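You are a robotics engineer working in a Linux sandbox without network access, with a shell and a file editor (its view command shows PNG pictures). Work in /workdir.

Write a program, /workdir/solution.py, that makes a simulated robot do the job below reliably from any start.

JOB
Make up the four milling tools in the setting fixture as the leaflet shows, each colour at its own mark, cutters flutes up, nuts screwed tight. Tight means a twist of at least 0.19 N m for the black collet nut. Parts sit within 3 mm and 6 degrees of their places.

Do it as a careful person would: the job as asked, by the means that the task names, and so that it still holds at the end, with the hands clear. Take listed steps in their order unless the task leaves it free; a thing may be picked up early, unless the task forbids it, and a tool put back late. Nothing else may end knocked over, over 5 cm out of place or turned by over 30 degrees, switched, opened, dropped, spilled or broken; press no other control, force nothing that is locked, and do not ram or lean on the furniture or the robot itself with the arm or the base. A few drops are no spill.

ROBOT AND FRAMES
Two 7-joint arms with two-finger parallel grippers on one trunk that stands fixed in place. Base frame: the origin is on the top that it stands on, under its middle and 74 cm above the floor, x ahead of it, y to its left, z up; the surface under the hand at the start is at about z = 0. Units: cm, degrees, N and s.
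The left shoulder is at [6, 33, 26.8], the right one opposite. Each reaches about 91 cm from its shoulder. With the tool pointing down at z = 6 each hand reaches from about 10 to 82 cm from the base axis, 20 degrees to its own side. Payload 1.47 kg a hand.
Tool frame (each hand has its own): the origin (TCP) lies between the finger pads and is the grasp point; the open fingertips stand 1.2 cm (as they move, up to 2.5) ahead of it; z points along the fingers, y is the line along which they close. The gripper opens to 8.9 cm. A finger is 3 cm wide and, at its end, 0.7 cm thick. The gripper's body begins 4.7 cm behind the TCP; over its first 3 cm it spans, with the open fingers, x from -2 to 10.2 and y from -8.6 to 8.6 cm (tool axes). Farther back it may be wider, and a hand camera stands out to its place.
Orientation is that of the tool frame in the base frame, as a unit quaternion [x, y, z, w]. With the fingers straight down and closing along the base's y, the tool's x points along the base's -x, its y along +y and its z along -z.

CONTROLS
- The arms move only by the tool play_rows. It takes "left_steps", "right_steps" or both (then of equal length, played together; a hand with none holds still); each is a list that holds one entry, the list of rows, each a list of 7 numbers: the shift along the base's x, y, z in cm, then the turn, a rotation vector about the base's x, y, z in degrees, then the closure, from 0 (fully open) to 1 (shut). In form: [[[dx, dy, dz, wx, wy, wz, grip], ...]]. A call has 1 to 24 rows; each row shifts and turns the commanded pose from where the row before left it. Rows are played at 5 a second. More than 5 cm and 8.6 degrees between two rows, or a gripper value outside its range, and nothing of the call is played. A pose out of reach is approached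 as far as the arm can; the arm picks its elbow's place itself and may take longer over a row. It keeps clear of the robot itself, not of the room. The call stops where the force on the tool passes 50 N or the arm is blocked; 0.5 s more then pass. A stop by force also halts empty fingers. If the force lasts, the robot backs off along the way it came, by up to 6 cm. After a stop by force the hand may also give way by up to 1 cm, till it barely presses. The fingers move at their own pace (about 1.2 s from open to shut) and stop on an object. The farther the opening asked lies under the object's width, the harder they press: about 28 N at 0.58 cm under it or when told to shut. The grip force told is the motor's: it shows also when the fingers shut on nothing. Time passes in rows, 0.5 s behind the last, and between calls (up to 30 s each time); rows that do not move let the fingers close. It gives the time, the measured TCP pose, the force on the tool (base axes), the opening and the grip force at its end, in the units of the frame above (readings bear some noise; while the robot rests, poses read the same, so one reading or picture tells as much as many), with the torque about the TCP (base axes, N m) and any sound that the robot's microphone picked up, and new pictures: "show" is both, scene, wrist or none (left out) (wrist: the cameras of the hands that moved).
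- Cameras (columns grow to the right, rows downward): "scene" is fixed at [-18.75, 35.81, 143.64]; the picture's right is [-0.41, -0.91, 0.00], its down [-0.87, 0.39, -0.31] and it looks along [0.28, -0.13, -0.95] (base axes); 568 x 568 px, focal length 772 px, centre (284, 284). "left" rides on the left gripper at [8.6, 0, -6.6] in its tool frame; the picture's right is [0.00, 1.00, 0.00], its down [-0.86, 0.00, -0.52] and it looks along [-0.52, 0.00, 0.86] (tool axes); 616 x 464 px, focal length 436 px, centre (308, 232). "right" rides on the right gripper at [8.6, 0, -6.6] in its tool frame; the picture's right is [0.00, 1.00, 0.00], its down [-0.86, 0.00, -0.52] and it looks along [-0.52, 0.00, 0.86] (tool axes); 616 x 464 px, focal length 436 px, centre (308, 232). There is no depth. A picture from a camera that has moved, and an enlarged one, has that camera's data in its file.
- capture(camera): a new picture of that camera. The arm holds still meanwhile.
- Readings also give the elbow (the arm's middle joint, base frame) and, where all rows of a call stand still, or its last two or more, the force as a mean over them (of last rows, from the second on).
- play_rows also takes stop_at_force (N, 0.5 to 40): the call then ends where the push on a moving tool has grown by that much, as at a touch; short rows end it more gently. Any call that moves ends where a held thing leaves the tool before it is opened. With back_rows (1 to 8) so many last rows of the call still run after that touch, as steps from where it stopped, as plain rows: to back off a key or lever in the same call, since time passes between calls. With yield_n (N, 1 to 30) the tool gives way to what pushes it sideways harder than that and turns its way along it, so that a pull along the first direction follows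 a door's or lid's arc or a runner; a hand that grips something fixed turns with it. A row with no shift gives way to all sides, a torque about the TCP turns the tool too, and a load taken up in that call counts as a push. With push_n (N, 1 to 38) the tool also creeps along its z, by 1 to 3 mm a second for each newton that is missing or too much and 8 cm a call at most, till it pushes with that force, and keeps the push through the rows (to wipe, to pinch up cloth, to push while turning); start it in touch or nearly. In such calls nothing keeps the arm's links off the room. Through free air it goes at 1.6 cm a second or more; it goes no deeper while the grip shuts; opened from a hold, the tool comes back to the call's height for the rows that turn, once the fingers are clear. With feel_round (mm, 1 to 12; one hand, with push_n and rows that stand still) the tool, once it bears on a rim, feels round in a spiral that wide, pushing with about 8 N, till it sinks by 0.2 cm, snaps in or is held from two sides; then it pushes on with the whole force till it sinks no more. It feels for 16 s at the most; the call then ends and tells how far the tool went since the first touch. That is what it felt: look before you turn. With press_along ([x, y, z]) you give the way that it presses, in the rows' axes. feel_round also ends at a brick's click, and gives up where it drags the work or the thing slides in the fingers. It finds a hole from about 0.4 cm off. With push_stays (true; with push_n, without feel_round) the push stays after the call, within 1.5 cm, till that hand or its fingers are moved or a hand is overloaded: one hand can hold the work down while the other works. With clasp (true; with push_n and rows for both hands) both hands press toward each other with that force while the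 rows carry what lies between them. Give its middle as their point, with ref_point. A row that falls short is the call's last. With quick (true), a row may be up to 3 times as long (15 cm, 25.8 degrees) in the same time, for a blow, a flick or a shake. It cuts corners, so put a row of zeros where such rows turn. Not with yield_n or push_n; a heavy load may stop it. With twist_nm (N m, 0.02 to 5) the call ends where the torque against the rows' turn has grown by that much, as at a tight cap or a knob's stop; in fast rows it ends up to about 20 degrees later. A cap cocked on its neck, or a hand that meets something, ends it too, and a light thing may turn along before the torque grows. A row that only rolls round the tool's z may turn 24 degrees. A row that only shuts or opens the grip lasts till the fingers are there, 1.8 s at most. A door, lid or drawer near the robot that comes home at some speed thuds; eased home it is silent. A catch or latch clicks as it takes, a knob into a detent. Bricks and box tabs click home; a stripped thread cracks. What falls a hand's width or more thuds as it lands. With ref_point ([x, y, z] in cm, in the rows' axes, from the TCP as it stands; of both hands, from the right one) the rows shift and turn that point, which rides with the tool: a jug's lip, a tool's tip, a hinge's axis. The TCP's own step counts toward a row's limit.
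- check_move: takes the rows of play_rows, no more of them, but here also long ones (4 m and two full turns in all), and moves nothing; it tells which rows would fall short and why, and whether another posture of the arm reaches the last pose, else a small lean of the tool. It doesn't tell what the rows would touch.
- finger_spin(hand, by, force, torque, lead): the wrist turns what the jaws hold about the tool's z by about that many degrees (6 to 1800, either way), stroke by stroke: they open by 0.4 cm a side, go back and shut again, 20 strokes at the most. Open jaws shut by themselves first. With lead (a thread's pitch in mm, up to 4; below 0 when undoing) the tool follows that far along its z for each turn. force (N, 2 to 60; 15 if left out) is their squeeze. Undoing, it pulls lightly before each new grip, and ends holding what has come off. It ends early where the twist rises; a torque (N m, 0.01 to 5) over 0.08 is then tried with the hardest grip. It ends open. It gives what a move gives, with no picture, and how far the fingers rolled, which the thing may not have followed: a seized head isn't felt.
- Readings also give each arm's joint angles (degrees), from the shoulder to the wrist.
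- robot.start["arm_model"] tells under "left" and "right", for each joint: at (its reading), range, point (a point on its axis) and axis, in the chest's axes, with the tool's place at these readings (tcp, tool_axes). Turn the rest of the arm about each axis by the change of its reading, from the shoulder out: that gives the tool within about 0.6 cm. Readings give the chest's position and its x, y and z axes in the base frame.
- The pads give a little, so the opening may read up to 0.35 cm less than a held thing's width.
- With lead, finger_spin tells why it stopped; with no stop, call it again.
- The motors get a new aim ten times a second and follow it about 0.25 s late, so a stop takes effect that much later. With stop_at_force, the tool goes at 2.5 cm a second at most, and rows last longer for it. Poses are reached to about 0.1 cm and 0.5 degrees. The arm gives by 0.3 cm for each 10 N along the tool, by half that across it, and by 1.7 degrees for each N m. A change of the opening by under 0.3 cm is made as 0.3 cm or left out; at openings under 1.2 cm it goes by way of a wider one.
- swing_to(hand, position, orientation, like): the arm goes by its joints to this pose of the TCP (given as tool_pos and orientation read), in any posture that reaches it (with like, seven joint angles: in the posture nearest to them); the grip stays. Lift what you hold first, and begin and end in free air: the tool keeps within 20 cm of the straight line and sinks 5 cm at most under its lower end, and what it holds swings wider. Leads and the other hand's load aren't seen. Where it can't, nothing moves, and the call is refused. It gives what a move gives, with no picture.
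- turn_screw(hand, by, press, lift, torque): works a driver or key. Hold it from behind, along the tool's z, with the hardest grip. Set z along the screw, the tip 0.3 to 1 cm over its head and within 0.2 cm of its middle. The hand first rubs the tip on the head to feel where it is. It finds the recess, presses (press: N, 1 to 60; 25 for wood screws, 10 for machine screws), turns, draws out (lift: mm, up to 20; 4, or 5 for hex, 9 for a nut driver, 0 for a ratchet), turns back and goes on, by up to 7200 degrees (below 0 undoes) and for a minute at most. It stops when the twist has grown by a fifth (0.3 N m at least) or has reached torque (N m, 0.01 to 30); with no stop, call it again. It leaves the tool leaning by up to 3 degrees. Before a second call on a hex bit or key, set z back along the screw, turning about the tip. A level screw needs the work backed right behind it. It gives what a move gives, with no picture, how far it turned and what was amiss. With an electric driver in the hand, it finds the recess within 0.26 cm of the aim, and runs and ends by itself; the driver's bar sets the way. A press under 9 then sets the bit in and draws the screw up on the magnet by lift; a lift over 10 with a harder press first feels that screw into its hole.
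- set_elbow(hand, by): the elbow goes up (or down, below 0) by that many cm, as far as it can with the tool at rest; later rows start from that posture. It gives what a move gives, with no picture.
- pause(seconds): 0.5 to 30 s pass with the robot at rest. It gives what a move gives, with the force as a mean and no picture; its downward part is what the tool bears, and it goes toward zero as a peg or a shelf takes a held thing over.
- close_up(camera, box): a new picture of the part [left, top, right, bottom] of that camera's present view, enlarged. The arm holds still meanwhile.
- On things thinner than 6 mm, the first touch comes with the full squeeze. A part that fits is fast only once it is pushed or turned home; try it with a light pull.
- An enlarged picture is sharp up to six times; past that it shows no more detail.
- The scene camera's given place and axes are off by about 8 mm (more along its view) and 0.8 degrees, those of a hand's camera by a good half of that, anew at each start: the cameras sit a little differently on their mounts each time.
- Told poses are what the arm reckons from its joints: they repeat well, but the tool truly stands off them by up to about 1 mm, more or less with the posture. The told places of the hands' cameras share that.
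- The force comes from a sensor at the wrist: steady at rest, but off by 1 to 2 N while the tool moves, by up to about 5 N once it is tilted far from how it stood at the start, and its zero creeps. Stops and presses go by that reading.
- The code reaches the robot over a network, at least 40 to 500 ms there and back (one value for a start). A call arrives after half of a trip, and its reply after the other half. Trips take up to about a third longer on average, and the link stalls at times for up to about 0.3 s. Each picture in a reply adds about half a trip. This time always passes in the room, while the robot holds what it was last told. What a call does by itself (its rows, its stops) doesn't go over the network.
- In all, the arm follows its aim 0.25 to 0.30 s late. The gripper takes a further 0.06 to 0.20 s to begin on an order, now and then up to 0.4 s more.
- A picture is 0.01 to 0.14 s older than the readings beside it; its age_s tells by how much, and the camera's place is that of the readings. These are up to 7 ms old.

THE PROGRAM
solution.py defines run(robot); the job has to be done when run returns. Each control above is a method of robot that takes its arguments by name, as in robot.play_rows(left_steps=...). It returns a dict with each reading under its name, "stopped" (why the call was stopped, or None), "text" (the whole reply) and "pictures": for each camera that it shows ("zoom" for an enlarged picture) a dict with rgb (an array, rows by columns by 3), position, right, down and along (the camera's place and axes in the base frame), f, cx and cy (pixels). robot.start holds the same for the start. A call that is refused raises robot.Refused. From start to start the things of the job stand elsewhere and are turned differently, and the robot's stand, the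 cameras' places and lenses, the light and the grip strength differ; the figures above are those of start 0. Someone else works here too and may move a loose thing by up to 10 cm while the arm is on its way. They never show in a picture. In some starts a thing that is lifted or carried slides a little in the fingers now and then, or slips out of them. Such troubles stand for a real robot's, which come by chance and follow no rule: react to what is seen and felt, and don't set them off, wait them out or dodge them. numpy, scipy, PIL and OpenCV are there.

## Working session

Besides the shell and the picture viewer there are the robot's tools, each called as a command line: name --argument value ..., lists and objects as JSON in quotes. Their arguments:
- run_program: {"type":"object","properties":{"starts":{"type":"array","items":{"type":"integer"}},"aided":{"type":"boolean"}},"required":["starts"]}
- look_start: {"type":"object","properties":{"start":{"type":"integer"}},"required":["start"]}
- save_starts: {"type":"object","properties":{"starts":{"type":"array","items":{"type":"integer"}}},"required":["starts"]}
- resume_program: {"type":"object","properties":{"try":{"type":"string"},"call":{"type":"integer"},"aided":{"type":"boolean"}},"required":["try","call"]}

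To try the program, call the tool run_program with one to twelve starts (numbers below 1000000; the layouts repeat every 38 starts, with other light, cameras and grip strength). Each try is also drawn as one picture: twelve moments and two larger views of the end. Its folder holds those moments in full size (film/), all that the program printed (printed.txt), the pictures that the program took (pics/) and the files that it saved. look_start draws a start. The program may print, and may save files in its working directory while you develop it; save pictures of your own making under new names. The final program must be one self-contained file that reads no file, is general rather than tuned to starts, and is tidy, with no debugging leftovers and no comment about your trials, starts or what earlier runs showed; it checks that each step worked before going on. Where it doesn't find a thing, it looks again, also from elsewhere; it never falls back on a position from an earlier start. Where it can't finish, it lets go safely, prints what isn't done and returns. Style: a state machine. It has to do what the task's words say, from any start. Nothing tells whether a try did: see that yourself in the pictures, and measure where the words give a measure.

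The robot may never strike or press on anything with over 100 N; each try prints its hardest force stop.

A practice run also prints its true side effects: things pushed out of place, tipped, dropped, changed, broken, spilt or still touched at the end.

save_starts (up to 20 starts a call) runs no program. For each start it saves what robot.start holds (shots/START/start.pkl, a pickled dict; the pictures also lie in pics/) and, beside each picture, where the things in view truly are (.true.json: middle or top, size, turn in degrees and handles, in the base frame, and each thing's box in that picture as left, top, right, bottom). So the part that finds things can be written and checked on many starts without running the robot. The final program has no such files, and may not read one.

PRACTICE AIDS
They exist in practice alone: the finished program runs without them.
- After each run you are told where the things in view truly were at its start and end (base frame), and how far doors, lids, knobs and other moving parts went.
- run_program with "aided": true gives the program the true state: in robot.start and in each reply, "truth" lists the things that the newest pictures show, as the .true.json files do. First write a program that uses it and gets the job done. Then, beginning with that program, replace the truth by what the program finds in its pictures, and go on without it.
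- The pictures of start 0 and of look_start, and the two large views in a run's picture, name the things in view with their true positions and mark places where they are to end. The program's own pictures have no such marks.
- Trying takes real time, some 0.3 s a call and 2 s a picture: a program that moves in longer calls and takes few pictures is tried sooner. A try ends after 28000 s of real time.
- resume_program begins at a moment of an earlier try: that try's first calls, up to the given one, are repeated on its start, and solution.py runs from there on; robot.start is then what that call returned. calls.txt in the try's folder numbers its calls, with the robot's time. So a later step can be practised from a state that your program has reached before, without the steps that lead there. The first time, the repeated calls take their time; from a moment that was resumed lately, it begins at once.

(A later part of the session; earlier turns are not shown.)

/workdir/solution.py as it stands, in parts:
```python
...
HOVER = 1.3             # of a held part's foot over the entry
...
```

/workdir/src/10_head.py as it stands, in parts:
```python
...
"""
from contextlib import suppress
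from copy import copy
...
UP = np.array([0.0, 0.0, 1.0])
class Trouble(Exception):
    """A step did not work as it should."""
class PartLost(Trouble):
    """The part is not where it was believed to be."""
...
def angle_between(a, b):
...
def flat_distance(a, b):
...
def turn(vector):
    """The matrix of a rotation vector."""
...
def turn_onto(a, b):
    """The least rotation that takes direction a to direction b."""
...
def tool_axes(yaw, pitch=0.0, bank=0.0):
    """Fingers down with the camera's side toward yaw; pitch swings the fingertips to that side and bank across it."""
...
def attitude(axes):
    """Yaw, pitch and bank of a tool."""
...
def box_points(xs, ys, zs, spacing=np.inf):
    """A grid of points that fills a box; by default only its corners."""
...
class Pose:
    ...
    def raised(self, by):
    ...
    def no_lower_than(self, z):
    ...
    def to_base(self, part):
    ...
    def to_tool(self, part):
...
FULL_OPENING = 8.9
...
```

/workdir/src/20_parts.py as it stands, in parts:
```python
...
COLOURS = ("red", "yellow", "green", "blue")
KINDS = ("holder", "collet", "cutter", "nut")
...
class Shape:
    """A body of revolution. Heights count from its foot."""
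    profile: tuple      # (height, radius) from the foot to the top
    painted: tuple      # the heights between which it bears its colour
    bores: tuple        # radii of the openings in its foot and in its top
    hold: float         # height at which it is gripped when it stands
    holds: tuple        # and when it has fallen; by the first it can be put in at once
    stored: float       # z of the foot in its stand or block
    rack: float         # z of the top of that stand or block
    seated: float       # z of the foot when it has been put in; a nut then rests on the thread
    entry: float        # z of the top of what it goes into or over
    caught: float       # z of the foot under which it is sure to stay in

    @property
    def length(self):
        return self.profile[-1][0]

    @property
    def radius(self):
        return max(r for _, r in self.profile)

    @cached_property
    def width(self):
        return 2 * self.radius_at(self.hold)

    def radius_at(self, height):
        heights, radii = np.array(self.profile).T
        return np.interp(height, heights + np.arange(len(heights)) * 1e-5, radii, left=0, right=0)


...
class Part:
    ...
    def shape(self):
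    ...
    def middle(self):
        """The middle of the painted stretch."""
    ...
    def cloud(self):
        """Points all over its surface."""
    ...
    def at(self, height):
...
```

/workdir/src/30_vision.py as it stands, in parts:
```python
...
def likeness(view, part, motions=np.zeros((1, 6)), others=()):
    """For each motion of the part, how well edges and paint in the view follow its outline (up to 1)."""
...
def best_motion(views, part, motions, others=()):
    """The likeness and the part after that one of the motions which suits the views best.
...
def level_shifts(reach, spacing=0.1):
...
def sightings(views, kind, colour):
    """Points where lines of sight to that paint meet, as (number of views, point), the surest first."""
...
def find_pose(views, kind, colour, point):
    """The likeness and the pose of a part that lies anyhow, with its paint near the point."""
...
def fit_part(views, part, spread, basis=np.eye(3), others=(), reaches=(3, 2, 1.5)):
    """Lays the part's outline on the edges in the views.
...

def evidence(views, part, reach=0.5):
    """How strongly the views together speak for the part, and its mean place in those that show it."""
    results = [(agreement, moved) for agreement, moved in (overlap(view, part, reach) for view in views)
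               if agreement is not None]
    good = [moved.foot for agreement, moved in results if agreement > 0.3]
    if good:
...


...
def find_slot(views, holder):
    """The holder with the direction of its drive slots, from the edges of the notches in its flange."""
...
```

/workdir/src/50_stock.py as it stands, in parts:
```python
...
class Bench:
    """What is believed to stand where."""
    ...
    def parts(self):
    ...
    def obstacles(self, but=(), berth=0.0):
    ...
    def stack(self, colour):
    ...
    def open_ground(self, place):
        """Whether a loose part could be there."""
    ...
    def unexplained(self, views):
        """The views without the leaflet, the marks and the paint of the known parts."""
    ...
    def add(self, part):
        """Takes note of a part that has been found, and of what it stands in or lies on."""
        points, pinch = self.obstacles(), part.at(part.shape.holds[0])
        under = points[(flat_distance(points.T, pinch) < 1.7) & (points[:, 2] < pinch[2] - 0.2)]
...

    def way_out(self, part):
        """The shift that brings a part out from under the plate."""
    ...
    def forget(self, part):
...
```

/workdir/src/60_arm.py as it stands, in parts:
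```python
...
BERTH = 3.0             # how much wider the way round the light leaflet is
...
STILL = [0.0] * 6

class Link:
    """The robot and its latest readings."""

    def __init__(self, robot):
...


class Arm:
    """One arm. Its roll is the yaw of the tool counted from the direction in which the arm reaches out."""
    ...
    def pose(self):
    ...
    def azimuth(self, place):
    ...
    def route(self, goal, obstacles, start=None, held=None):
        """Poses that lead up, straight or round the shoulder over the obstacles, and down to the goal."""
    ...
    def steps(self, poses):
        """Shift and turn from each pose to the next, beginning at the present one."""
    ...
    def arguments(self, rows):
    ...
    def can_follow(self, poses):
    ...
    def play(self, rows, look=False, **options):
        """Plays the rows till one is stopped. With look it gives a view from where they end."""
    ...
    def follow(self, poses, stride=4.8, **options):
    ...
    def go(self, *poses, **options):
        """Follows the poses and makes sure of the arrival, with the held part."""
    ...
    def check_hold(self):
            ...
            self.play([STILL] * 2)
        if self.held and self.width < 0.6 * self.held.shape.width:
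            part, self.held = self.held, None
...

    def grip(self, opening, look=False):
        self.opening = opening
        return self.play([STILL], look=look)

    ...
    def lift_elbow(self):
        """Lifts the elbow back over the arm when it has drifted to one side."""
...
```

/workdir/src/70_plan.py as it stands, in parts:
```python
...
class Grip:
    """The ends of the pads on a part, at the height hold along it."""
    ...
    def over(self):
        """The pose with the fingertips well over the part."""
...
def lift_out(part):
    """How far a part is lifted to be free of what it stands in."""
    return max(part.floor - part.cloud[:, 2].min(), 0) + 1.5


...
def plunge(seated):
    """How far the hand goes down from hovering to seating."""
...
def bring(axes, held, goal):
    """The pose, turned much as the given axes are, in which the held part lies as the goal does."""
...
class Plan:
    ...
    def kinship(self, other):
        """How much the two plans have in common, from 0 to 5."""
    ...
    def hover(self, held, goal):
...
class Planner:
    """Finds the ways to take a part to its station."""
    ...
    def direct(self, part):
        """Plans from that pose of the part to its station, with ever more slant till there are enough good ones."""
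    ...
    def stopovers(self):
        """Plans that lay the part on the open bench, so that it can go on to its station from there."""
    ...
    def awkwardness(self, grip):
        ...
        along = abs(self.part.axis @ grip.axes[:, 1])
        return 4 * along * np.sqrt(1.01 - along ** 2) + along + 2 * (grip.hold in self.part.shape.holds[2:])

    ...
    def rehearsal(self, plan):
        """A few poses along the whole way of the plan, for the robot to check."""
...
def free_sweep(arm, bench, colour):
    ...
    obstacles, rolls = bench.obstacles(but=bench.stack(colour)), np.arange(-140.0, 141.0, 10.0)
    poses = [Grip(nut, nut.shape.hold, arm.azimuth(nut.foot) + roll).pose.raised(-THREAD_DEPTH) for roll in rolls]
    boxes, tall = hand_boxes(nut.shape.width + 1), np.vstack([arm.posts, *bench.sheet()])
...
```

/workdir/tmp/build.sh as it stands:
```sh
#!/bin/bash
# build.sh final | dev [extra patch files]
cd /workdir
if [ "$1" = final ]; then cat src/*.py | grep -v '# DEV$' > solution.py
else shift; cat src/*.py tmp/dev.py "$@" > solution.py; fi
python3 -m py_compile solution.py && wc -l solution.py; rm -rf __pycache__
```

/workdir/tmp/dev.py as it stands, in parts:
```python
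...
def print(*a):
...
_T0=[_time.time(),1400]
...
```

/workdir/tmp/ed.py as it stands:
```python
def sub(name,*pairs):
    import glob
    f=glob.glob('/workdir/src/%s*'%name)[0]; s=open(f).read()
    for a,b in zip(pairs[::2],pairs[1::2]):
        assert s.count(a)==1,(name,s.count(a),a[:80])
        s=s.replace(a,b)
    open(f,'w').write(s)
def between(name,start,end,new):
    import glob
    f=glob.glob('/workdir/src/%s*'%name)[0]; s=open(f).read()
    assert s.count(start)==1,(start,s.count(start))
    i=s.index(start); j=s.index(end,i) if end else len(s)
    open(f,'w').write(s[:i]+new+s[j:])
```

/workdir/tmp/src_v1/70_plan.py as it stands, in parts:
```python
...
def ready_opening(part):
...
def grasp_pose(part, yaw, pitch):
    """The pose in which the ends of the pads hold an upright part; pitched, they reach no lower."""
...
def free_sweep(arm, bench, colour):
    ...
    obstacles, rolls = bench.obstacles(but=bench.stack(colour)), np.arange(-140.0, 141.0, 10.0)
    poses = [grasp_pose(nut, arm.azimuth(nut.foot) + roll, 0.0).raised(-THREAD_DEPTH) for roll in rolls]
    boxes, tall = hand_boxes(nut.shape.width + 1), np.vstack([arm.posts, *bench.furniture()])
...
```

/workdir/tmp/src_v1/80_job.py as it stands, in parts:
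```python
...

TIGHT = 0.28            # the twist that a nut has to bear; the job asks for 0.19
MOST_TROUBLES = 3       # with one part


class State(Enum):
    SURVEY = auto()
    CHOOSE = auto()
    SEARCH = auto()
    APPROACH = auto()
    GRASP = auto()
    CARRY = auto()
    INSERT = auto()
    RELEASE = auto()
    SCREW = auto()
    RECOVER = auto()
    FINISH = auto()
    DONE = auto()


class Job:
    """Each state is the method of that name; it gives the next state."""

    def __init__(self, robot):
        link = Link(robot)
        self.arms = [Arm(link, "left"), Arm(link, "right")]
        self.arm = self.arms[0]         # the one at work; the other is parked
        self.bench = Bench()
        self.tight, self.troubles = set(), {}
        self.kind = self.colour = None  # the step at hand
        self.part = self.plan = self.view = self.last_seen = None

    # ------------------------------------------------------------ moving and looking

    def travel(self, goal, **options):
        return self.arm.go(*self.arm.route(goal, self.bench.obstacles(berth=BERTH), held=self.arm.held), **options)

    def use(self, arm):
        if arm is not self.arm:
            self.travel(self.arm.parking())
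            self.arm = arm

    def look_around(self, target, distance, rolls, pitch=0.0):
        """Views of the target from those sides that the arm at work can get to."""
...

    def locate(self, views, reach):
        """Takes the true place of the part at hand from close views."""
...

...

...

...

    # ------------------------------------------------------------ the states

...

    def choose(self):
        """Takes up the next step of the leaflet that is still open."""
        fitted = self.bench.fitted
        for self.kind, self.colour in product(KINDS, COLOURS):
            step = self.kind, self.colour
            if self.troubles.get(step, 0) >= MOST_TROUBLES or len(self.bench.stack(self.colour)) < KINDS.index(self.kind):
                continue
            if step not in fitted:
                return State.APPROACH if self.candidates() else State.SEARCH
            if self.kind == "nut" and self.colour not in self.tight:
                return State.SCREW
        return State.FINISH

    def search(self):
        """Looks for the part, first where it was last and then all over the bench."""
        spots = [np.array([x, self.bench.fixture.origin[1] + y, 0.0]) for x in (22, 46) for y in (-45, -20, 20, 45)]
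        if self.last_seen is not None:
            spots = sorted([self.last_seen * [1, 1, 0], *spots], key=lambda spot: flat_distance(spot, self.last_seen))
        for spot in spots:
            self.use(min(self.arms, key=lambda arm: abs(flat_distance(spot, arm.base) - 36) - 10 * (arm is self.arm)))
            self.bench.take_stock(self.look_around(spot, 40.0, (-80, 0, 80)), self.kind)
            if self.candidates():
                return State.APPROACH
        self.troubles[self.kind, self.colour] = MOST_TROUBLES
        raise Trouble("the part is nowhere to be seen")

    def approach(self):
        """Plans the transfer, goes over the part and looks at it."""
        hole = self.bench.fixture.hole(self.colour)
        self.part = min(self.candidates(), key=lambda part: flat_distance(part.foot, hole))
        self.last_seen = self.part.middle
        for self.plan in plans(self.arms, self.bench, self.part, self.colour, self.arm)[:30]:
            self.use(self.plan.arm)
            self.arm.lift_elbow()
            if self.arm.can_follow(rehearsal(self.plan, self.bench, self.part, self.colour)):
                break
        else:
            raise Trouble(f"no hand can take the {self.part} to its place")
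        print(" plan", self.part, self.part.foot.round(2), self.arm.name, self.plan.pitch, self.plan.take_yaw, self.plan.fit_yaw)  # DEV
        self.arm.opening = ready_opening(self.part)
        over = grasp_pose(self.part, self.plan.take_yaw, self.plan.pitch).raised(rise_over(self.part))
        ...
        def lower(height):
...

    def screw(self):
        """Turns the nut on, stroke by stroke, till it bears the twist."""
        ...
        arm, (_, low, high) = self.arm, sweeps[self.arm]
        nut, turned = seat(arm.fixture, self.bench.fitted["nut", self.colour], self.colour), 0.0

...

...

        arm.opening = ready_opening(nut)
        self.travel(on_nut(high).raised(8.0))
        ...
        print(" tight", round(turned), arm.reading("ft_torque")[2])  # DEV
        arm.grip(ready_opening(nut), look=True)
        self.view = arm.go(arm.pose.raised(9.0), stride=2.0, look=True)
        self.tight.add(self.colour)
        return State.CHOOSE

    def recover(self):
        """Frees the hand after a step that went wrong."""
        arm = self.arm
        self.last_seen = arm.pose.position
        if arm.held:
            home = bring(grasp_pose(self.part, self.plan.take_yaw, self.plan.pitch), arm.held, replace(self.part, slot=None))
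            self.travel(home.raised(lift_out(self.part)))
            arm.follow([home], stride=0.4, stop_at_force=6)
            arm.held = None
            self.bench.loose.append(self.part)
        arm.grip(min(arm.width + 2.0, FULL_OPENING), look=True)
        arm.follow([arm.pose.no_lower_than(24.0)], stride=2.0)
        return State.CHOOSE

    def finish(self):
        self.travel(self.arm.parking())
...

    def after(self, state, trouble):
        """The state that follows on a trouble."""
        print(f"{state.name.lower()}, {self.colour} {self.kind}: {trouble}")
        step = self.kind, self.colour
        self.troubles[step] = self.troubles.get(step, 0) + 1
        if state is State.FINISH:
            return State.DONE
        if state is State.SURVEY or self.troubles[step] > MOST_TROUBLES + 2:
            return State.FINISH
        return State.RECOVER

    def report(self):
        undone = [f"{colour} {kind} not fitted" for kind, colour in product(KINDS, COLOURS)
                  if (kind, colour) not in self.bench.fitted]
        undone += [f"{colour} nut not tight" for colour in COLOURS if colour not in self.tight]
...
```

```bash
cd /workdir/tmp && python3 - <<'E'
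from ed import *
sub('50','points, pinch = self.obstacles(), part','points, pinch = self.obstacles(but=self.loose), part')
sub('70','return 4 * along * np.sqrt','return 8 * along * np.sqrt',
'''    @property
    def held(self):
        return self.pose.to_tool(self.part)
''','''    @cached_property
    def held(self):
        """The part in the tool frame; if it is nearly square to the pads, they set it square."""
        part = self.pose.to_tool(self.part)
        if abs(part.axis[1]) > 0.22:
            return part
        return part.moved(0.0, turn_onto(part.axis, part.axis * [1, 0, 1]), part.at(self.hold))
''')
sub('30','''def evidence(views''','''def find_held(view, held, hold):
    """The part in the fingers, if the view shows that it has slid or swung between them; else as it was."""
    part, axes = view.pose.to_base(replace(held, floor=0.0)), view.pose.axes
    lever = part.middle - part.at(hold)
    motions = np.array([[*(turn(swing * axes[:, 1]) @ lever - lever + slide * UP), *(swing * axes[:, 1])]
                        for swing in np.arange(-30, 30.1, 1.5) for slide in np.arange(-1.6, 1.01, 0.08)])
    moved = fit_part([view], best_motion([view], part, motions)[1], (0.15, 0.02, 0.15, 0.3, 1.5, 0.3), axes)
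    before, after = (likeness(view, rival)[0] for rival in (part, moved))
    print(" held", part, round(before, 2), round(after, 2), (view.pose.to_tool(moved).foot - held.foot).round(2), round(angle_between(part.axis, moved.axis), 1))  # DEV
    return view.pose.to_tool(moved) if after > max(before + 0.1, 0.25) else held


def evidence(views''')
between('80','TIGHT = 0.28','    # ------------------------------------------------------------ moving','''TIGHT = 0.28            # the twist that a nut has to bear; the job asks for 0.19
MOST_TRIES = 10         # with one part
PRESENT = 0.33          # the least likeness of a part that is there
AIMS = ((0, 0), (0, 0), (0.3, 0), (-0.3, 0), (0, 0.25), (0, -0.25), (0.6, 0), (-0.6, 0))


class State(Enum):
    SURVEY = auto()
    CHOOSE = auto()
    SEARCH = auto()
    APPROACH = auto()
    GRASP = auto()
    CARRY = auto()
    LAY_DOWN = auto()
    INSERT = auto()
    RELEASE = auto()
    SCREW = auto()
    RECOVER = auto()
    FINISH = auto()
    DONE = auto()


class Job:
    """Each state is the method of that name; it gives the next state."""

    def __init__(self, robot):
        link = Link(robot)
        self.arms = [Arm(link, "left"), Arm(link, "right")]
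        self.arm = self.arms[0]         # the one at work; the other is parked
        self.bench = Bench()
        self.kind = self.colour = None  # the step at hand
        self.plan = self.view = None
        self.last_seen = None           # where a part has gone out of sight
        self.tight, self.tries, self.failed = set(), Counter(), []

    @property
    def step(self):
        return self.kind, self.colour

    @property
    def grip(self):
        return self.plan.grip

    @property
    def seat(self):
        return seat(self.arm.fixture, *self.step)

''')
sub('10','from contextlib','from collections import Counter\nfrom contextlib')
between('80','    def locate(self','    # ------------------------------------------------------------ the states','''    def arms_for(self, place):
        """Both arms, first the one that is better placed to look there."""
        return sorted(self.arms, key=lambda arm: abs(flat_distance(place, arm.base) - 38) - 8 * (arm is self.arm))

    def candidates(self):
        return [part for part in self.bench.loose if (part.kind, part.colour) == (self.kind, self.seat.colour)]

    def note_if_seated(self, views):
        """Takes the step as done if the views show its part in place."""
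        others = self.bench.stack(self.colour)
        shifts = np.pad(box_points((-0.1, 0.1), (-0.1, 0.1), (-0.6, 1.6), 0.1), ((0, 0), (0, 3)))
        alike, found = best_motion(views, self.seat, shifts, others)
        proud = found.foot[2] - self.seat.foot[2]
        print(" seated", found, round(alike, 2), (found.foot - self.seat.foot).round(2))  # DEV
        if alike > PRESENT and proud < 0.3:
            self.bench.fitted[self.step] = self.seat
        return self.step in self.bench.fitted

    def examine(self, point):
        """Looks closely at a place; tells whether the part at hand was found there."""
        bench, sought, views = self.bench, self.seat, []
        for arm, (pitch, rolls) in product(self.arms_for(point), ((0, (-120, -40, 40, 120)), (22, (-140, -80, 0, 80, 140)))):
            if len(views) > 5:
                break
            self.use(arm)
            views += self.look_around(point, 26.0, rolls, pitch)
            if len(views) < 2:
                continue
            if flat_distance(point, sought.foot) < 3 and self.note_if_seated(views):
                return True
            blinded = bench.unexplained(views)
            near = [place for _, place in sightings(blinded, sought.kind, sought.colour) if np.linalg.norm(place - point) < 4]
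            if near:
                _, part = find_pose(blinded, sought.kind, sought.colour, near[0])
                scores = sorted(likeness(view, part)[0] for view in blinded)
                print(" examine", part, part.at(part.shape.length / 2).round(2), round(part.tilt), np.round(scores, 2))  # DEV
                if scores[-2] > 0.5 and all(np.linalg.norm(part.middle - other.middle) > 0.8 for other in bench.parts()):
                    bench.add(find_slot(views, part) if part.kind == "holder" and part.standing else part)
                    return True
        return False

    def make_plan(self, part):
        """The best plan for the part that the robot can follow, if there is one. Its arm is then at work."""
        planner = Planner(self.arms, self.bench, part, self.colour)
        plans, complete = planner.direct(part), False
        shunned = [plan for plan in self.failed if flat_distance(plan.grip.part.foot, part.foot) < 2]

        def cost(plan):
            return plan.cost + sum(plan.kinship(other) for other in shunned)

        for _ in range(40):
            if not complete and min(map(cost, plans), default=np.inf) > 10:
                plans, complete = plans + planner.stopovers(), True
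            if not plans:
                break
            plan = min(plans, key=cost)
            self.use(plan.arm)
            self.arm.lift_elbow()
            if self.arm.can_follow(planner.rehearsal(plan)):
                print(" plan", part, part.foot.round(2), round(part.tilt), part.floor, self.arm.name, "cost %.1f hold %.1f w %.1f" % (plan.cost, plan.grip.hold, plan.grip.width), np.round(attitude(plan.grip.axes)), np.round(attitude(plan.put)), plan.stopover and plan.stopover.middle.round())  # DEV
                return plan
            plans.remove(plan)
            shunned.append(plan)
        return None

    def locate(self, views, reach):
        """Takes the true place of the part at hand from close views."""
        part = self.grip.part
        self.bench.forget(part)
        alike, guess = best_motion(views, part, level_shifts(reach))
        if alike < PRESENT:
            self.last_seen = part.middle
            raise PartLost(f"the {part} is no longer where it was")
        found = fit_part(views, guess, (0.5, 0.5, 0.04, 0.3, 0.3, 1.0))
        print(" locate", part, round(alike, 2), (found.foot - part.foot).round(2), round(found.tilt, 1))  # DEV
        self.bench.loose.append(found if part.slot is None else find_slot(views, found))
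        self.plan = replace(self.plan, grip=replace(self.grip, part=self.bench.loose[-1]))

    def let_go(self, clear_of):
        """Opens the fingers and lifts them over that height; gives a view from there."""
        arm = self.arm
        arm.held = None
        arm.grip(min(arm.width + 2.0, FULL_OPENING))
        return arm.go(arm.pose.no_lower_than(clear_of + 5.5), stride=2.0, look=True)

    def set_down(self, axes, place):
        """Lowers the held part to that place till it touches, and lets go of it."""
        arm = self.arm
        arm.follow([bring(axes, arm.held, place).raised(-0.3)], stride=0.3, stop_at_force=4)
        self.last_seen = place.middle
        self.let_go(place.cloud[:, 2].max())

''')
between('80','    def choose(self)','    def screw(self)','''    def choose(self):
        """Takes up the next step of the leaflet that is still open."""
        for self.kind, self.colour in product(KINDS, COLOURS):
            ready = len(self.bench.stack(self.colour)) == KINDS.index(self.kind)
            slack = self.kind == "nut" and self.step in self.bench.fitted and self.colour not in self.tight
            if (ready or slack) and self.tries[self.step] < MOST_TRIES:
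                self.tries[self.step] += 1
                if slack:
                    return State.SCREW
                return State.APPROACH if self.candidates() and self.last_seen is None else State.SEARCH
            if ready:
                self.last_seen = None
        return State.FINISH

    def search(self):
        """Looks for the part, first where it was last and then all over the bench."""
        bench, sought, tried = self.bench, self.seat, []
        origin, self.last_seen = sought.middle if self.last_seen is None else self.last_seen, None
        spots = [origin, *bench.fixture.to_base(list(product((-12, 14), (-50, -25, 0, 25, 50), [0])))]
        for spot in sorted(spots, key=lambda spot: flat_distance(spot, origin)):
            self.use(self.arms_for(spot)[0])
            views = bench.unexplained(self.look_around(spot * [1, 1, 0], 42.0, (-100, -35, 35, 100), 10.0))
            leads = [(support - flat_distance(point, origin) / 25, point) for support, point in sightings(views, sought.kind, sought.colour)
                     if support > 1.4 and bench.open_ground(point)]
            print(" leads", [(round(a, 1), *b.round()) for a, b in sorted(leads, key=lambda lead: -lead[0])[:8]])  # DEV
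            for _, point in sorted(leads, key=lambda lead: -lead[0])[:12]:
                if all(np.linalg.norm(point - other) > 3 for other in tried):
                    if self.examine(point):
                        return State.CHOOSE if self.step in bench.fitted else State.APPROACH
                    tried.append(point)
        if self.candidates():
            return State.APPROACH
        self.tries[self.step] = MOST_TRIES
        raise Trouble(f"the {sought} is nowhere to be seen")

    def approach(self):
        """Plans the transfer, goes over the part and looks at it."""
        for part in sorted(self.candidates(), key=lambda part: (part.standing, flat_distance(part.foot, self.seat.foot))):
            self.plan = self.make_plan(part)
            if self.plan:
                self.arm.opening = self.grip.opening
                self.view = self.travel(self.grip.over, look=True)
                self.locate([self.view], 2.0)
                return State.GRASP
        raise Trouble(f"no hand can take the {self.seat} to its place")

    def grasp(self):
        arm = self.arm
        arm.go(self.grip.over.raised(-2.0))
        self.locate([self.view, arm.go(self.grip.pose.raised(0.2), stride=0.5, stop_at_force=8, look=True)], 0.5)
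        part = self.grip.part
        arm.go(self.grip.pose)
        arm.grip(0.0)
        if not least_width(part) < arm.width < self.grip.width + 0.5:
            raise Trouble(f"the fingers did not close on the {part}")
        arm.held = self.grip.held.moved((self.grip.pose.position - arm.pose.position) @ arm.pose.axes * [1, 0, 1])
        self.bench.forget(part)
        free = arm.pose.moved(self.bench.way_out(part)).raised(0.5)
        arm.go(free, free.raised(lift_out(part)), stride=1.2)
        return State.CARRY

    def carry(self):
        arm, plan = self.arm, self.plan
        view = self.travel(plan.hover(arm.held, plan.stopover or self.seat), look=True)
        if plan.stopover:
            return State.LAY_DOWN
        arm.held = find_held(view, arm.held, self.grip.hold)
        return State.INSERT

    def lay_down(self):
        self.set_down(self.plan.put, self.plan.stopover)
        return State.CHOOSE

    def insert(self):
        """Lowers the part till it touches. If it has met a rim, lifts it, looks at it and aims anew."""
        arm, goal = self.arm, self.seat
        level = tool_axes(attitude(self.plan.put)[0])
        for aim in AIMS:
            home = bring(self.plan.put, arm.held, goal).moved(level[:, :2] @ aim)
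            arm.go(home.raised(plunge(goal)))
            for height, stride in ((plunge(goal) - HOVER - 0.5, 0.25), (-0.3, 0.45)):
                arm.follow([home.raised(height)], stride=stride, stop_at_force=5)
                if arm.stopped:
                    break
            arm.check_hold()
            print(" proud", round(arm.pose.to_base(arm.held).foot[2] - goal.foot[2], 2))  # DEV
            if arm.pose.to_base(arm.held).foot[2] < goal.shape.caught:
                return State.RELEASE
            arm.held = find_held(arm.go(home.raised(plunge(goal)), stride=1.0, look=True), arm.held, self.grip.hold)
        raise Trouble(f"the {goal} does not go in")

    def release(self):
        """Lets go of the part and makes sure that it is home."""
        self.last_seen = self.seat.middle
        view = self.let_go(max(part.cloud[:, 2].max() for part in (self.seat, *self.bench.stack(self.colour))))
        if not self.note_if_seated([view]):
            raise PartLost(f"the {self.seat} is not seen in its place")
        self.last_seen = None
        return State.CHOOSE

''')
sub('80','seat(arm.fixture, self.bench.fitted["nut", self.colour], self.colour), 0.0','self.seat, 0.0',
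'grasp_pose(nut, arm.azimuth(nut.foot) + roll, 0.0).raised','Grip(nut, nut.shape.hold, arm.azimuth(nut.foot) + roll).pose.raised',
'arm.opening = ready_opening(nut)','arm.opening = nut.shape.width + 2.0',
'''        arm.grip(ready_opening(nut), look=True)
        self.view = arm.go(arm.pose.raised(9.0), stride=2.0, look=True)
''','''        self.view = self.let_go(nut.shape.entry)
''')
between('80','    def recover(self)','    def finish','''    def recover(self):
        """Frees the hand after a step that went wrong; a part that it still holds goes back to where it was."""
        arm = self.arm
        if arm.held:
            home = replace(self.grip.part, slot=None)
            self.travel(bring(self.grip.axes, arm.held, home).raised(lift_out(home) + 0.5))
            self.set_down(self.grip.axes, home)
        arm.grip(min(arm.width + 2.0, FULL_OPENING))
        arm.follow([arm.pose.no_lower_than(24.0)], stride=2.0)
        return State.CHOOSE

''')
between('80','    def after(self','    def report','''    def after(self, state, trouble):
        """The state that follows on a trouble."""
        print(f"{state.name.lower()}: {trouble}")
        if isinstance(trouble, PartLost):
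            self.last_seen = self.arm.pose.position if self.last_seen is None else self.last_seen
        elif self.plan and state in (State.APPROACH, State.GRASP, State.CARRY, State.INSERT):
            self.failed.append(self.plan)
            self.bench.forget(self.grip.part)
            self.last_seen = self.grip.part.middle
        if state is State.RECOVER:
            self.arm.held = None
        return {State.SURVEY: State.FINISH, State.RECOVER: State.CHOOSE, State.FINISH: State.DONE}.get(state, State.RECOVER)

''')
sub('70','part.cloud[:, 2].min(), 0) + 1.5','part.cloud[:, 2].min(), 0) + 1.0')
sub('60','self.width < 0.6 * self.held.shape.width','self.width < least_width(self.held)','''class Link:''','''def least_width(part):
    """Fingers that close farther than this do not hold the part."""
    return 0.4 * part.shape.width


class Link:''','''    def grip(self, opening, look=False):
        self.opening = opening
        return self.play([STILL], look=look)''','''    def grip(self, opening):
        self.opening = opening
        self.play([STILL])''')
E
cat > p_chaos.py <<'E'
# dev only: opens the fingers at a random moment of the carry
_RNG=np.random.default_rng(); _LEFT=dict(holder=1,collet=2,cutter=2,nut=1); _T0[1]=2600
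_carry=Job.carry
def carry(s):
    if s.tries[s.step]>1 or _RNG.random()>_LEFT[s.kind]/(4-COLOURS.index(s.colour)): return _carry(s)
    _LEFT[s.kind]-=1; arm=s.arm; rows=[]
    for step in arm.steps(arm.route(s.plan.hover(arm.held,s.plan.stopover or s.seat),s.bench.obstacles(berth=BERTH),held=arm.held)):
        count=int(max(np.linalg.norm(step[:3])/4.8,np.linalg.norm(step[3:])/8.5))+1; rows+=[step/count]*count
    rows=(rows+[STILL]*3)[:24]; k=_RNG.integers(1,len(rows)); rows=rows[:k+3]
    arm.opening=arm.width+1.0
    a=arm.arguments(rows)
    for r in a[arm.name+'_steps'][0][:k]: r[6]=1.0
    arm.held=None; arm.link.latest=_SPY.play_rows(**a)
    raise PartLost('CHAOS %s'%s.seat)
Job.carry=carry
E
./build.sh dev tmp/p_chaos.py
```

```text
1912 solution.py
```

run_program --starts '[125,126,127,128]' --aided true

```text
start 125: the program crashed; ended at 1 s after 1 calls; force stops 0; side effects: none; picture: runs/022_start125/film.png
truly, at the start (base frame, cm): red tool holder middle [45.3, 31.6, 6.8], turned -97.0 degrees; red collet middle [32.1, -38.4, 2.3], turned -80.0 degrees; red milling cutter middle [43.8, -39.2, 4.8], turned -84.0 degrees; yellow tool holder middle [37.7, 36.4, 6.8], turned -162.0 degrees; yellow collet middle [34.1, -49.1, 2.3], turned -80.0 degrees; yellow milling cutter middle [42.7, -28.4, 4.8], turned -84.0 degrees; green tool holder middle [40.6, 24.0, 6.8], turned -52.0 degrees; green collet middle [31.2, -33.1, 2.3], turned -80.0 degrees; green milling cutter middle [43.2, -33.8, 4.8], turned -84.0 degrees; blue tool holder middle [32.9, 28.7, 6.8], turned -112.0 degrees; blue collet middle [33.1, -43.8, 2.3], turned -80.0 degrees; blue milling cutter middle [42.1, -23.0, 4.8], turned -84.0 degrees; black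 collet nut middle [15.9, -18.1, 1.3], turned 118.0 degrees; black collet nut middle [15.8, -31.7, 1.3], turned 94.0 degrees; black collet nut middle [17.5, -38.6, 1.3], turned 73.0 degrees; black collet nut middle [12.9, -54.4, 1.3], turned 117.0 degrees
truly, at the end (base frame, cm): red tool holder middle [45.3, 31.6, 6.8], turned -97.0 degrees; red collet middle [32.1, -38.4, 2.3], turned -80.0 degrees; red milling cutter middle [43.8, -39.2, 4.8], turned -84.0 degrees; yellow tool holder middle [37.7, 36.4, 6.8], turned -162.0 degrees; yellow collet middle [34.1, -49.1, 2.3], turned -80.0 degrees; yellow milling cutter middle [42.7, -28.4, 4.8], turned -84.0 degrees; green tool holder middle [40.6, 24.0, 6.8], turned -52.0 degrees; green collet middle [31.2, -33.1, 2.3], turned -80.0 degrees; green milling cutter middle [43.2, -33.8, 4.8], turned -84.0 degrees; blue tool holder middle [32.9, 28.7, 6.8], turned -112.0 degrees; blue collet middle [33.1, -43.8, 2.3], turned -80.0 degrees; blue milling cutter middle [42.1, -23.0, 4.8], turned -84.0 degrees; black collet nut middle [15.9, -18.1, 1.3], turned 118.0 degrees; black collet nut middle [15.8, -31.7, 1.3], turned 94.0 degrees; black collet nut middle [17.5, -38.6, 1.3], turned 73.0 degrees; black collet nut middle [12.9, -54.4, 1.3], turned 117.0 degrees
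Traceback (most recent call last):
AttributeError: 'Job' object has no attribute 'part'

REAL 2 CPU 0
Traceback (most recent call last):
  File "solution.py", line 1890, in run
    try: _run(spy)
         ~~~~^^^^^
  File "solution.py", line 1836, in run
    state = getattr(job, state.name.lower())()
  File "solution.py", line 1628, in survey
    self.arm.go(self.arm.pose.no_lower_than(HIGH))
    ~~~~~~~~~~~^^^^^^^^^^^^^^^^^^^^^^^^^^^^^^^^^^^
  File "solution.py", line 1165, in go
    view = self.follow(poses, **options)
  File "solution.py", line 1161, in follow
    return self.play(rows, **options)
           ~~~~~~~~~^^^^^^^^^^^^^^^^^
  File "solution.py", line 1149, in play
    self.link.latest = self.link.robot.play_rows(**self.arguments(now), show=show, **options)
                       ~~~~~~~~~~~~~~~~~~~~~~~~~^^^^^^^^^^^^^^^^^^^^^^^^^^^^^^^^^^^^^^^^^^^^^
  File "solution.py", line 1866, in f
    s._keep(name,k,r); n=len(s.calls)-1
    ~~~~~~~^^^^^^^^^^
  File "solution.py", line 1859, in _keep
    q['ctx']=dict(state=[f.name for f in _tb.extract_stack() if f.name.upper() in State.__members__ or f.name in('calibrate_arm','find_fixture')],kind=j.kind,colour=j.colour,arm=j.arm.name,part=tp(j.part),held=tp(j.arm.held),fitted={k:tp(p) for k,p in j.bench.fitted.items()},loose=[tp(p) for p in j.bench.loose])
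                                                                                                                                                                                                     ^^^^^^
AttributeError: 'Job' object has no attribute 'part'

start 126: the program crashed; ended at 1 s after 1 calls; force stops 0; side effects: none; picture: runs/022_start126/film.png
truly, at the start (base frame, cm): red tool holder middle [25.6, 55.3, 6.8], turned -33.0 degrees; red collet middle [32.3, -19.3, 2.3], turned -101.0 degrees; red milling cutter middle [45.0, -19.3, 4.8], turned -81.0 degrees; yellow tool holder middle [18.0, 50.6, 6.8], turned -98.0 degrees; yellow collet middle [30.2, -29.9, 2.3], turned -101.0 degrees; yellow milling cutter middle [43.4, -8.6, 4.8], turned -81.0 degrees; green tool holder middle [30.4, 47.7, 6.8], turned 12.0 degrees; green collet middle [33.3, -14.0, 2.3], turned -101.0 degrees; green milling cutter middle [44.2, -14.0, 4.8], turned -81.0 degrees; blue tool holder middle [22.7, 42.9, 6.8], turned -48.0 degrees; blue collet middle [31.2, -24.6, 2.3], turned -101.0 degrees; blue milling cutter middle [42.5, -3.3, 4.8], turned -81.0 degrees; black collet nut middle [11.2, -7.5, 1.3], turned 64.0 degrees; black collet nut middle [20.1, -8.4, 1.3], turned 63.0 degrees; black collet nut middle [11.3, -20.4, 1.3], turned 80.0 degrees; black collet nut middle [16.7, -27.2, 1.3], turned 104.0 degrees
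truly, at the end (base frame, cm): red tool holder middle [25.6, 55.3, 6.8], turned -33.0 degrees; red collet middle [32.3, -19.3, 2.3], turned -101.0 degrees; red milling cutter middle [45.0, -19.3, 4.8], turned -81.0 degrees; yellow tool holder middle [18.0, 50.6, 6.8], turned -98.0 degrees; yellow collet middle [30.2, -29.9, 2.3], turned -101.0 degrees; yellow milling cutter middle [43.4, -8.6, 4.8], turned -81.0 degrees; green tool holder middle [30.4, 47.7, 6.8], turned 12.0 degrees; green collet middle [33.3, -14.0, 2.3], turned -101.0 degrees; green milling cutter middle [44.2, -14.0, 4.8], turned -81.0 degrees; blue tool holder middle [22.7, 42.9, 6.8], turned -48.0 degrees; blue collet middle [31.2, -24.6, 2.3], turned -101.0 degrees; blue milling cutter middle [42.5, -3.3, 4.8], turned -81.0 degrees; black collet nut middle [11.2, -7.5, 1.3], turned 64.0 degrees; black collet nut middle [20.1, -8.4, 1.3], turned 63.0 degrees; black collet nut middle [11.3, -20.4, 1.3], turned 80.0 degrees; black collet nut middle [16.7, -27.2, 1.3], turned 104.0 degrees
Traceback (most recent call last):
AttributeError: 'Job' object has no attribute 'part'

REAL 1 CPU 0
Traceback (most recent call last):
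  File "solution.py", line 1890, in run
    try: _run(spy)
         ~~~~^^^^^
  File "solution.py", line 1836, in run
    state = getattr(job, state.name.lower())()
  File "solution.py", line 1628, in survey
    self.arm.go(self.arm.pose.no_lower_than(HIGH))
    ~~~~~~~~~~~^^^^^^^^^^^^^^^^^^^^^^^^^^^^^^^^^^^
  File "solution.py", line 1165, in go
    view = self.follow(poses, **options)
  File "solution.py", line 1161, in follow
    return self.play(rows, **options)
           ~~~~~~~~~^^^^^^^^^^^^^^^^^
  File "solution.py", line 1149, in play
    self.link.latest = self.link.robot.play_rows(**self.arguments(now), show=show, **options)
                       ~~~~~~~~~~~~~~~~~~~~~~~~~^^^^^^^^^^^^^^^^^^^^^^^^^^^^^^^^^^^^^^^^^^^^^
  File "solution.py", line 1866, in f
    s._keep(name,k,r); n=len(s.calls)-1
    ~~~~~~~^^^^^^^^^^
  File "solution.py", line 1859, in _keep
    q['ctx']=dict(state=[f.name for f in _tb.extract_stack() if f.name.upper() in State.__members__ or f.name in('calibrate_arm','find_fixture')],kind=j.kind,colour=j.colour,arm=j.arm.name,part=tp(j.part),held=tp(j.arm.held),fitted={k:tp(p) for k,p in j.bench.fitted.items()},loose=[tp(p) for p in j.bench.loose])
                                                                                                                                                                                                     ^^^^^^
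AttributeError: 'Job' object has no attribute 'part'

start 127: the program crashed; ended at 1 s after 1 calls; force stops 0; side effects: none; picture: runs/022_start127/film.png
truly, at the start (base frame, cm): red tool holder middle [25.3, 21.4, 6.8], turned -47.0 degrees; red collet middle [31.4, -51.3, 2.3], turned -82.0 degrees; red milling cutter middle [43.2, -62.8, 4.8], turned -94.0 degrees; yellow tool holder middle [16.7, 18.6, 6.8], turned -112.0 degrees; yellow collet middle [32.9, -62.0, 2.3], turned -82.0 degrees; yellow milling cutter middle [44.0, -52.0, 4.8], turned -94.0 degrees; green tool holder middle [28.1, 12.8, 6.8], turned -2.0 degrees; green collet middle [30.7, -45.9, 2.3], turned -82.0 degrees; green milling cutter middle [43.6, -57.4, 4.8], turned -94.0 degrees; blue tool holder middle [19.5, 10.1, 6.8], turned -62.0 degrees; blue collet middle [32.2, -56.6, 2.3], turned -82.0 degrees; blue milling cutter middle [44.4, -46.6, 4.8], turned -94.0 degrees; black collet nut middle [20.1, -29.2, 1.3], turned 111.0 degrees; black collet nut middle [14.7, -53.8, 1.3], turned 96.0 degrees; black collet nut middle [15.6, -60.9, 1.3], turned 66.0 degrees; leaflet middle [50.1, -3.9, 13.3], turned -89.0 degrees
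truly, at the end (base frame, cm): red tool holder middle [25.3, 21.4, 6.8], turned -47.0 degrees; red collet middle [31.4, -51.3, 2.3], turned -82.0 degrees; red milling cutter middle [43.2, -62.8, 4.8], turned -94.0 degrees; yellow tool holder middle [16.7, 18.6, 6.8], turned -112.0 degrees; yellow collet middle [32.9, -62.0, 2.3], turned -82.0 degrees; yellow milling cutter middle [44.0, -52.0, 4.8], turned -94.0 degrees; green tool holder middle [28.1, 12.8, 6.8], turned -2.0 degrees; green collet middle [30.7, -45.9, 2.3], turned -82.0 degrees; green milling cutter middle [43.6, -57.4, 4.8], turned -94.0 degrees; blue tool holder middle [19.5, 10.1, 6.8], turned -62.0 degrees; blue collet middle [32.2, -56.6, 2.3], turned -82.0 degrees; blue milling cutter middle [44.4, -46.6, 4.8], turned -94.0 degrees; black collet nut middle [20.1, -29.2, 1.3], turned 111.0 degrees; black collet nut middle [17.2, -46.2, 1.3], turned 59.0 degrees; black collet nut middle [14.7, -53.8, 1.3], turned 96.0 degrees; black collet nut middle [15.6, -60.9, 1.3], turned 66.0 degrees
Traceback (most recent call last):
AttributeError: 'Job' object has no attribute 'part'

REAL 1 CPU 0
Traceback (most recent call last):
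  File "solution.py", line 1890, in run
    try: _run(spy)
         ~~~~^^^^^
  File "solution.py", line 1836, in run
    state = getattr(job, state.name.lower())()
  File "solution.py", line 1628, in survey
    self.arm.go(self.arm.pose.no_lower_than(HIGH))
    ~~~~~~~~~~~^^^^^^^^^^^^^^^^^^^^^^^^^^^^^^^^^^^
  File "solution.py", line 1165, in go
    view = self.follow(poses, **options)
  File "solution.py", line 1161, in follow
    return self.play(rows, **options)
           ~~~~~~~~~^^^^^^^^^^^^^^^^^
  File "solution.py", line 1149, in play
    self.link.latest = self.link.robot.play_rows(**self.arguments(now), show=show, **options)
                       ~~~~~~~~~~~~~~~~~~~~~~~~~^^^^^^^^^^^^^^^^^^^^^^^^^^^^^^^^^^^^^^^^^^^^^
  File "solution.py", line 1866, in f
    s._keep(name,k,r); n=len(s.calls)-1
    ~~~~~~~^^^^^^^^^^
  File "solution.py", line 1859, in _keep
    q['ctx']=dict(state=[f.name for f in _tb.extract_stack() if f.name.upper() in State.__members__ or f.name in('calibrate_arm','find_fixture')],kind=j.kind,colour=j.colour,arm=j.arm.name,part=tp(j.part),held=tp(j.arm.held),fitted={k:tp(p) for k,p in j.bench.fitted.items()},loose=[tp(p) for p in j.bench.loose])
                                                                                                                                                                                                     ^^^^^^
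AttributeError: 'Job' object has no attribute 'part'

start 128: the program crashed; ended at 1 s after 1 calls; force stops 0; side effects: none; picture: runs/022_start128/film.png
truly, at the start (base frame, cm): red tool holder middle [25.5, 52.9, 6.8], turned -49.0 degrees; red collet middle [32.4, -15.3, 2.3], turned -91.0 degrees; red milling cutter middle [45.0, -31.2, 4.8], turned -78.0 degrees; yellow tool holder middle [16.9, 50.5, 6.8], turned -114.0 degrees; yellow collet middle [32.2, -26.1, 2.3], turned -91.0 degrees; yellow milling cutter middle [42.8, -20.6, 4.8], turned -78.0 degrees; green collet middle [32.5, -9.9, 2.3], turned -91.0 degrees; green milling cutter middle [43.9, -25.9, 4.8], turned -78.0 degrees; blue collet middle [32.3, -20.7, 2.3], turned -91.0 degrees; blue milling cutter middle [41.8, -15.3, 4.8], turned -78.0 degrees; black collet nut middle [13.0, 3.2, 1.3], turned 118.0 degrees; black collet nut middle [22.5, -17.6, 1.3], turned 94.0 degrees; black collet nut middle [32.1, -36.2, 1.3], turned 82.0 degrees; leaflet middle [49.9, 12.4, 13.3], turned -88.0 degrees; holder stand middle [22.4, 47.4, 3.9], turned -74.0 degrees; collet block middle [32.4, -18.0, 0.9], turned -91.0 degrees
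truly, at the end (base frame, cm): red tool holder middle [25.5, 52.9, 6.8], turned -49.0 degrees; red collet middle [32.4, -15.3, 2.3], turned -91.0 degrees; red milling cutter middle [45.0, -31.2, 4.8], turned -78.0 degrees; yellow tool holder middle [16.9, 50.5, 6.8], turned -114.0 degrees; yellow collet middle [32.2, -26.1, 2.3], turned -91.0 degrees; yellow milling cutter middle [42.8, -20.6, 4.8], turned -78.0 degrees; green collet middle [32.5, -9.9, 2.3], turned -91.0 degrees; green milling cutter middle [43.9, -25.9, 4.8], turned -78.0 degrees; blue collet middle [32.3, -20.7, 2.3], turned -91.0 degrees; blue milling cutter middle [41.8, -15.3, 4.8], turned -78.0 degrees; black collet nut middle [13.0, 3.2, 1.3], turned 118.0 degrees; black collet nut middle [22.5, -17.6, 1.3], turned 94.0 degrees; black collet nut middle [32.1, -36.2, 1.3], turned 82.0 degrees; leaflet middle [49.9, 12.4, 13.3], turned -88.0 degrees; holder stand middle [22.4, 47.4, 3.9], turned -74.0 degrees; collet block middle [32.4, -18.0, 0.9], turned -91.0 degrees
Traceback (most recent call last):
AttributeError: 'Job' object has no attribute 'part'

REAL 1 CPU 0
Traceback (most recent call last):
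  File "solution.py", line 1890, in run
    try: _run(spy)
         ~~~~^^^^^
  File "solution.py", line 1836, in run
    state = getattr(job, state.name.lower())()
  File "solution.py", line 1628, in survey
    self.arm.go(self.arm.pose.no_lower_than(HIGH))
    ~~~~~~~~~~~^^^^^^^^^^^^^^^^^^^^^^^^^^^^^^^^^^^
  File "solution.py", line 1165, in go
    view = self.follow(poses, **options)
  File "solution.py", line 1161, in follow
    return self.play(rows, **options)
           ~~~~~~~~~^^^^^^^^^^^^^^^^^
  File "solution.py", line 1149, in play
    self.link.latest = self.link.robot.play_rows(**self.arguments(now), show=show, **options)
                       ~~~~~~~~~~~~~~~~~~~~~~~~~^^^^^^^^^^^^^^^^^^^^^^^^^^^^^^^^^^^^^^^^^^^^^
  File "solution.py", line 1866, in f
    s._keep(name,k,r); n=len(s.calls)-1
    ~~~~~~~^^^^^^^^^^
  File "solution.py", line 1859, in _keep
    q['ctx']=dict(state=[f.name for f in _tb.extract_stack() if f.name.upper() in State.__members__ or f.name in('calibrate_arm','find_fixture')],kind=j.kind,colour=j.colour,arm=j.arm.name,part=tp(j.part),held=tp(j.arm.held),fitted={k:tp(p) for k,p in j.bench.fitted.items()},loose=[tp(p) for p in j.bench.loose])
                                                                                                                                                                                                     ^^^^^^
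AttributeError: 'Job' object has no attribute 'part'
```

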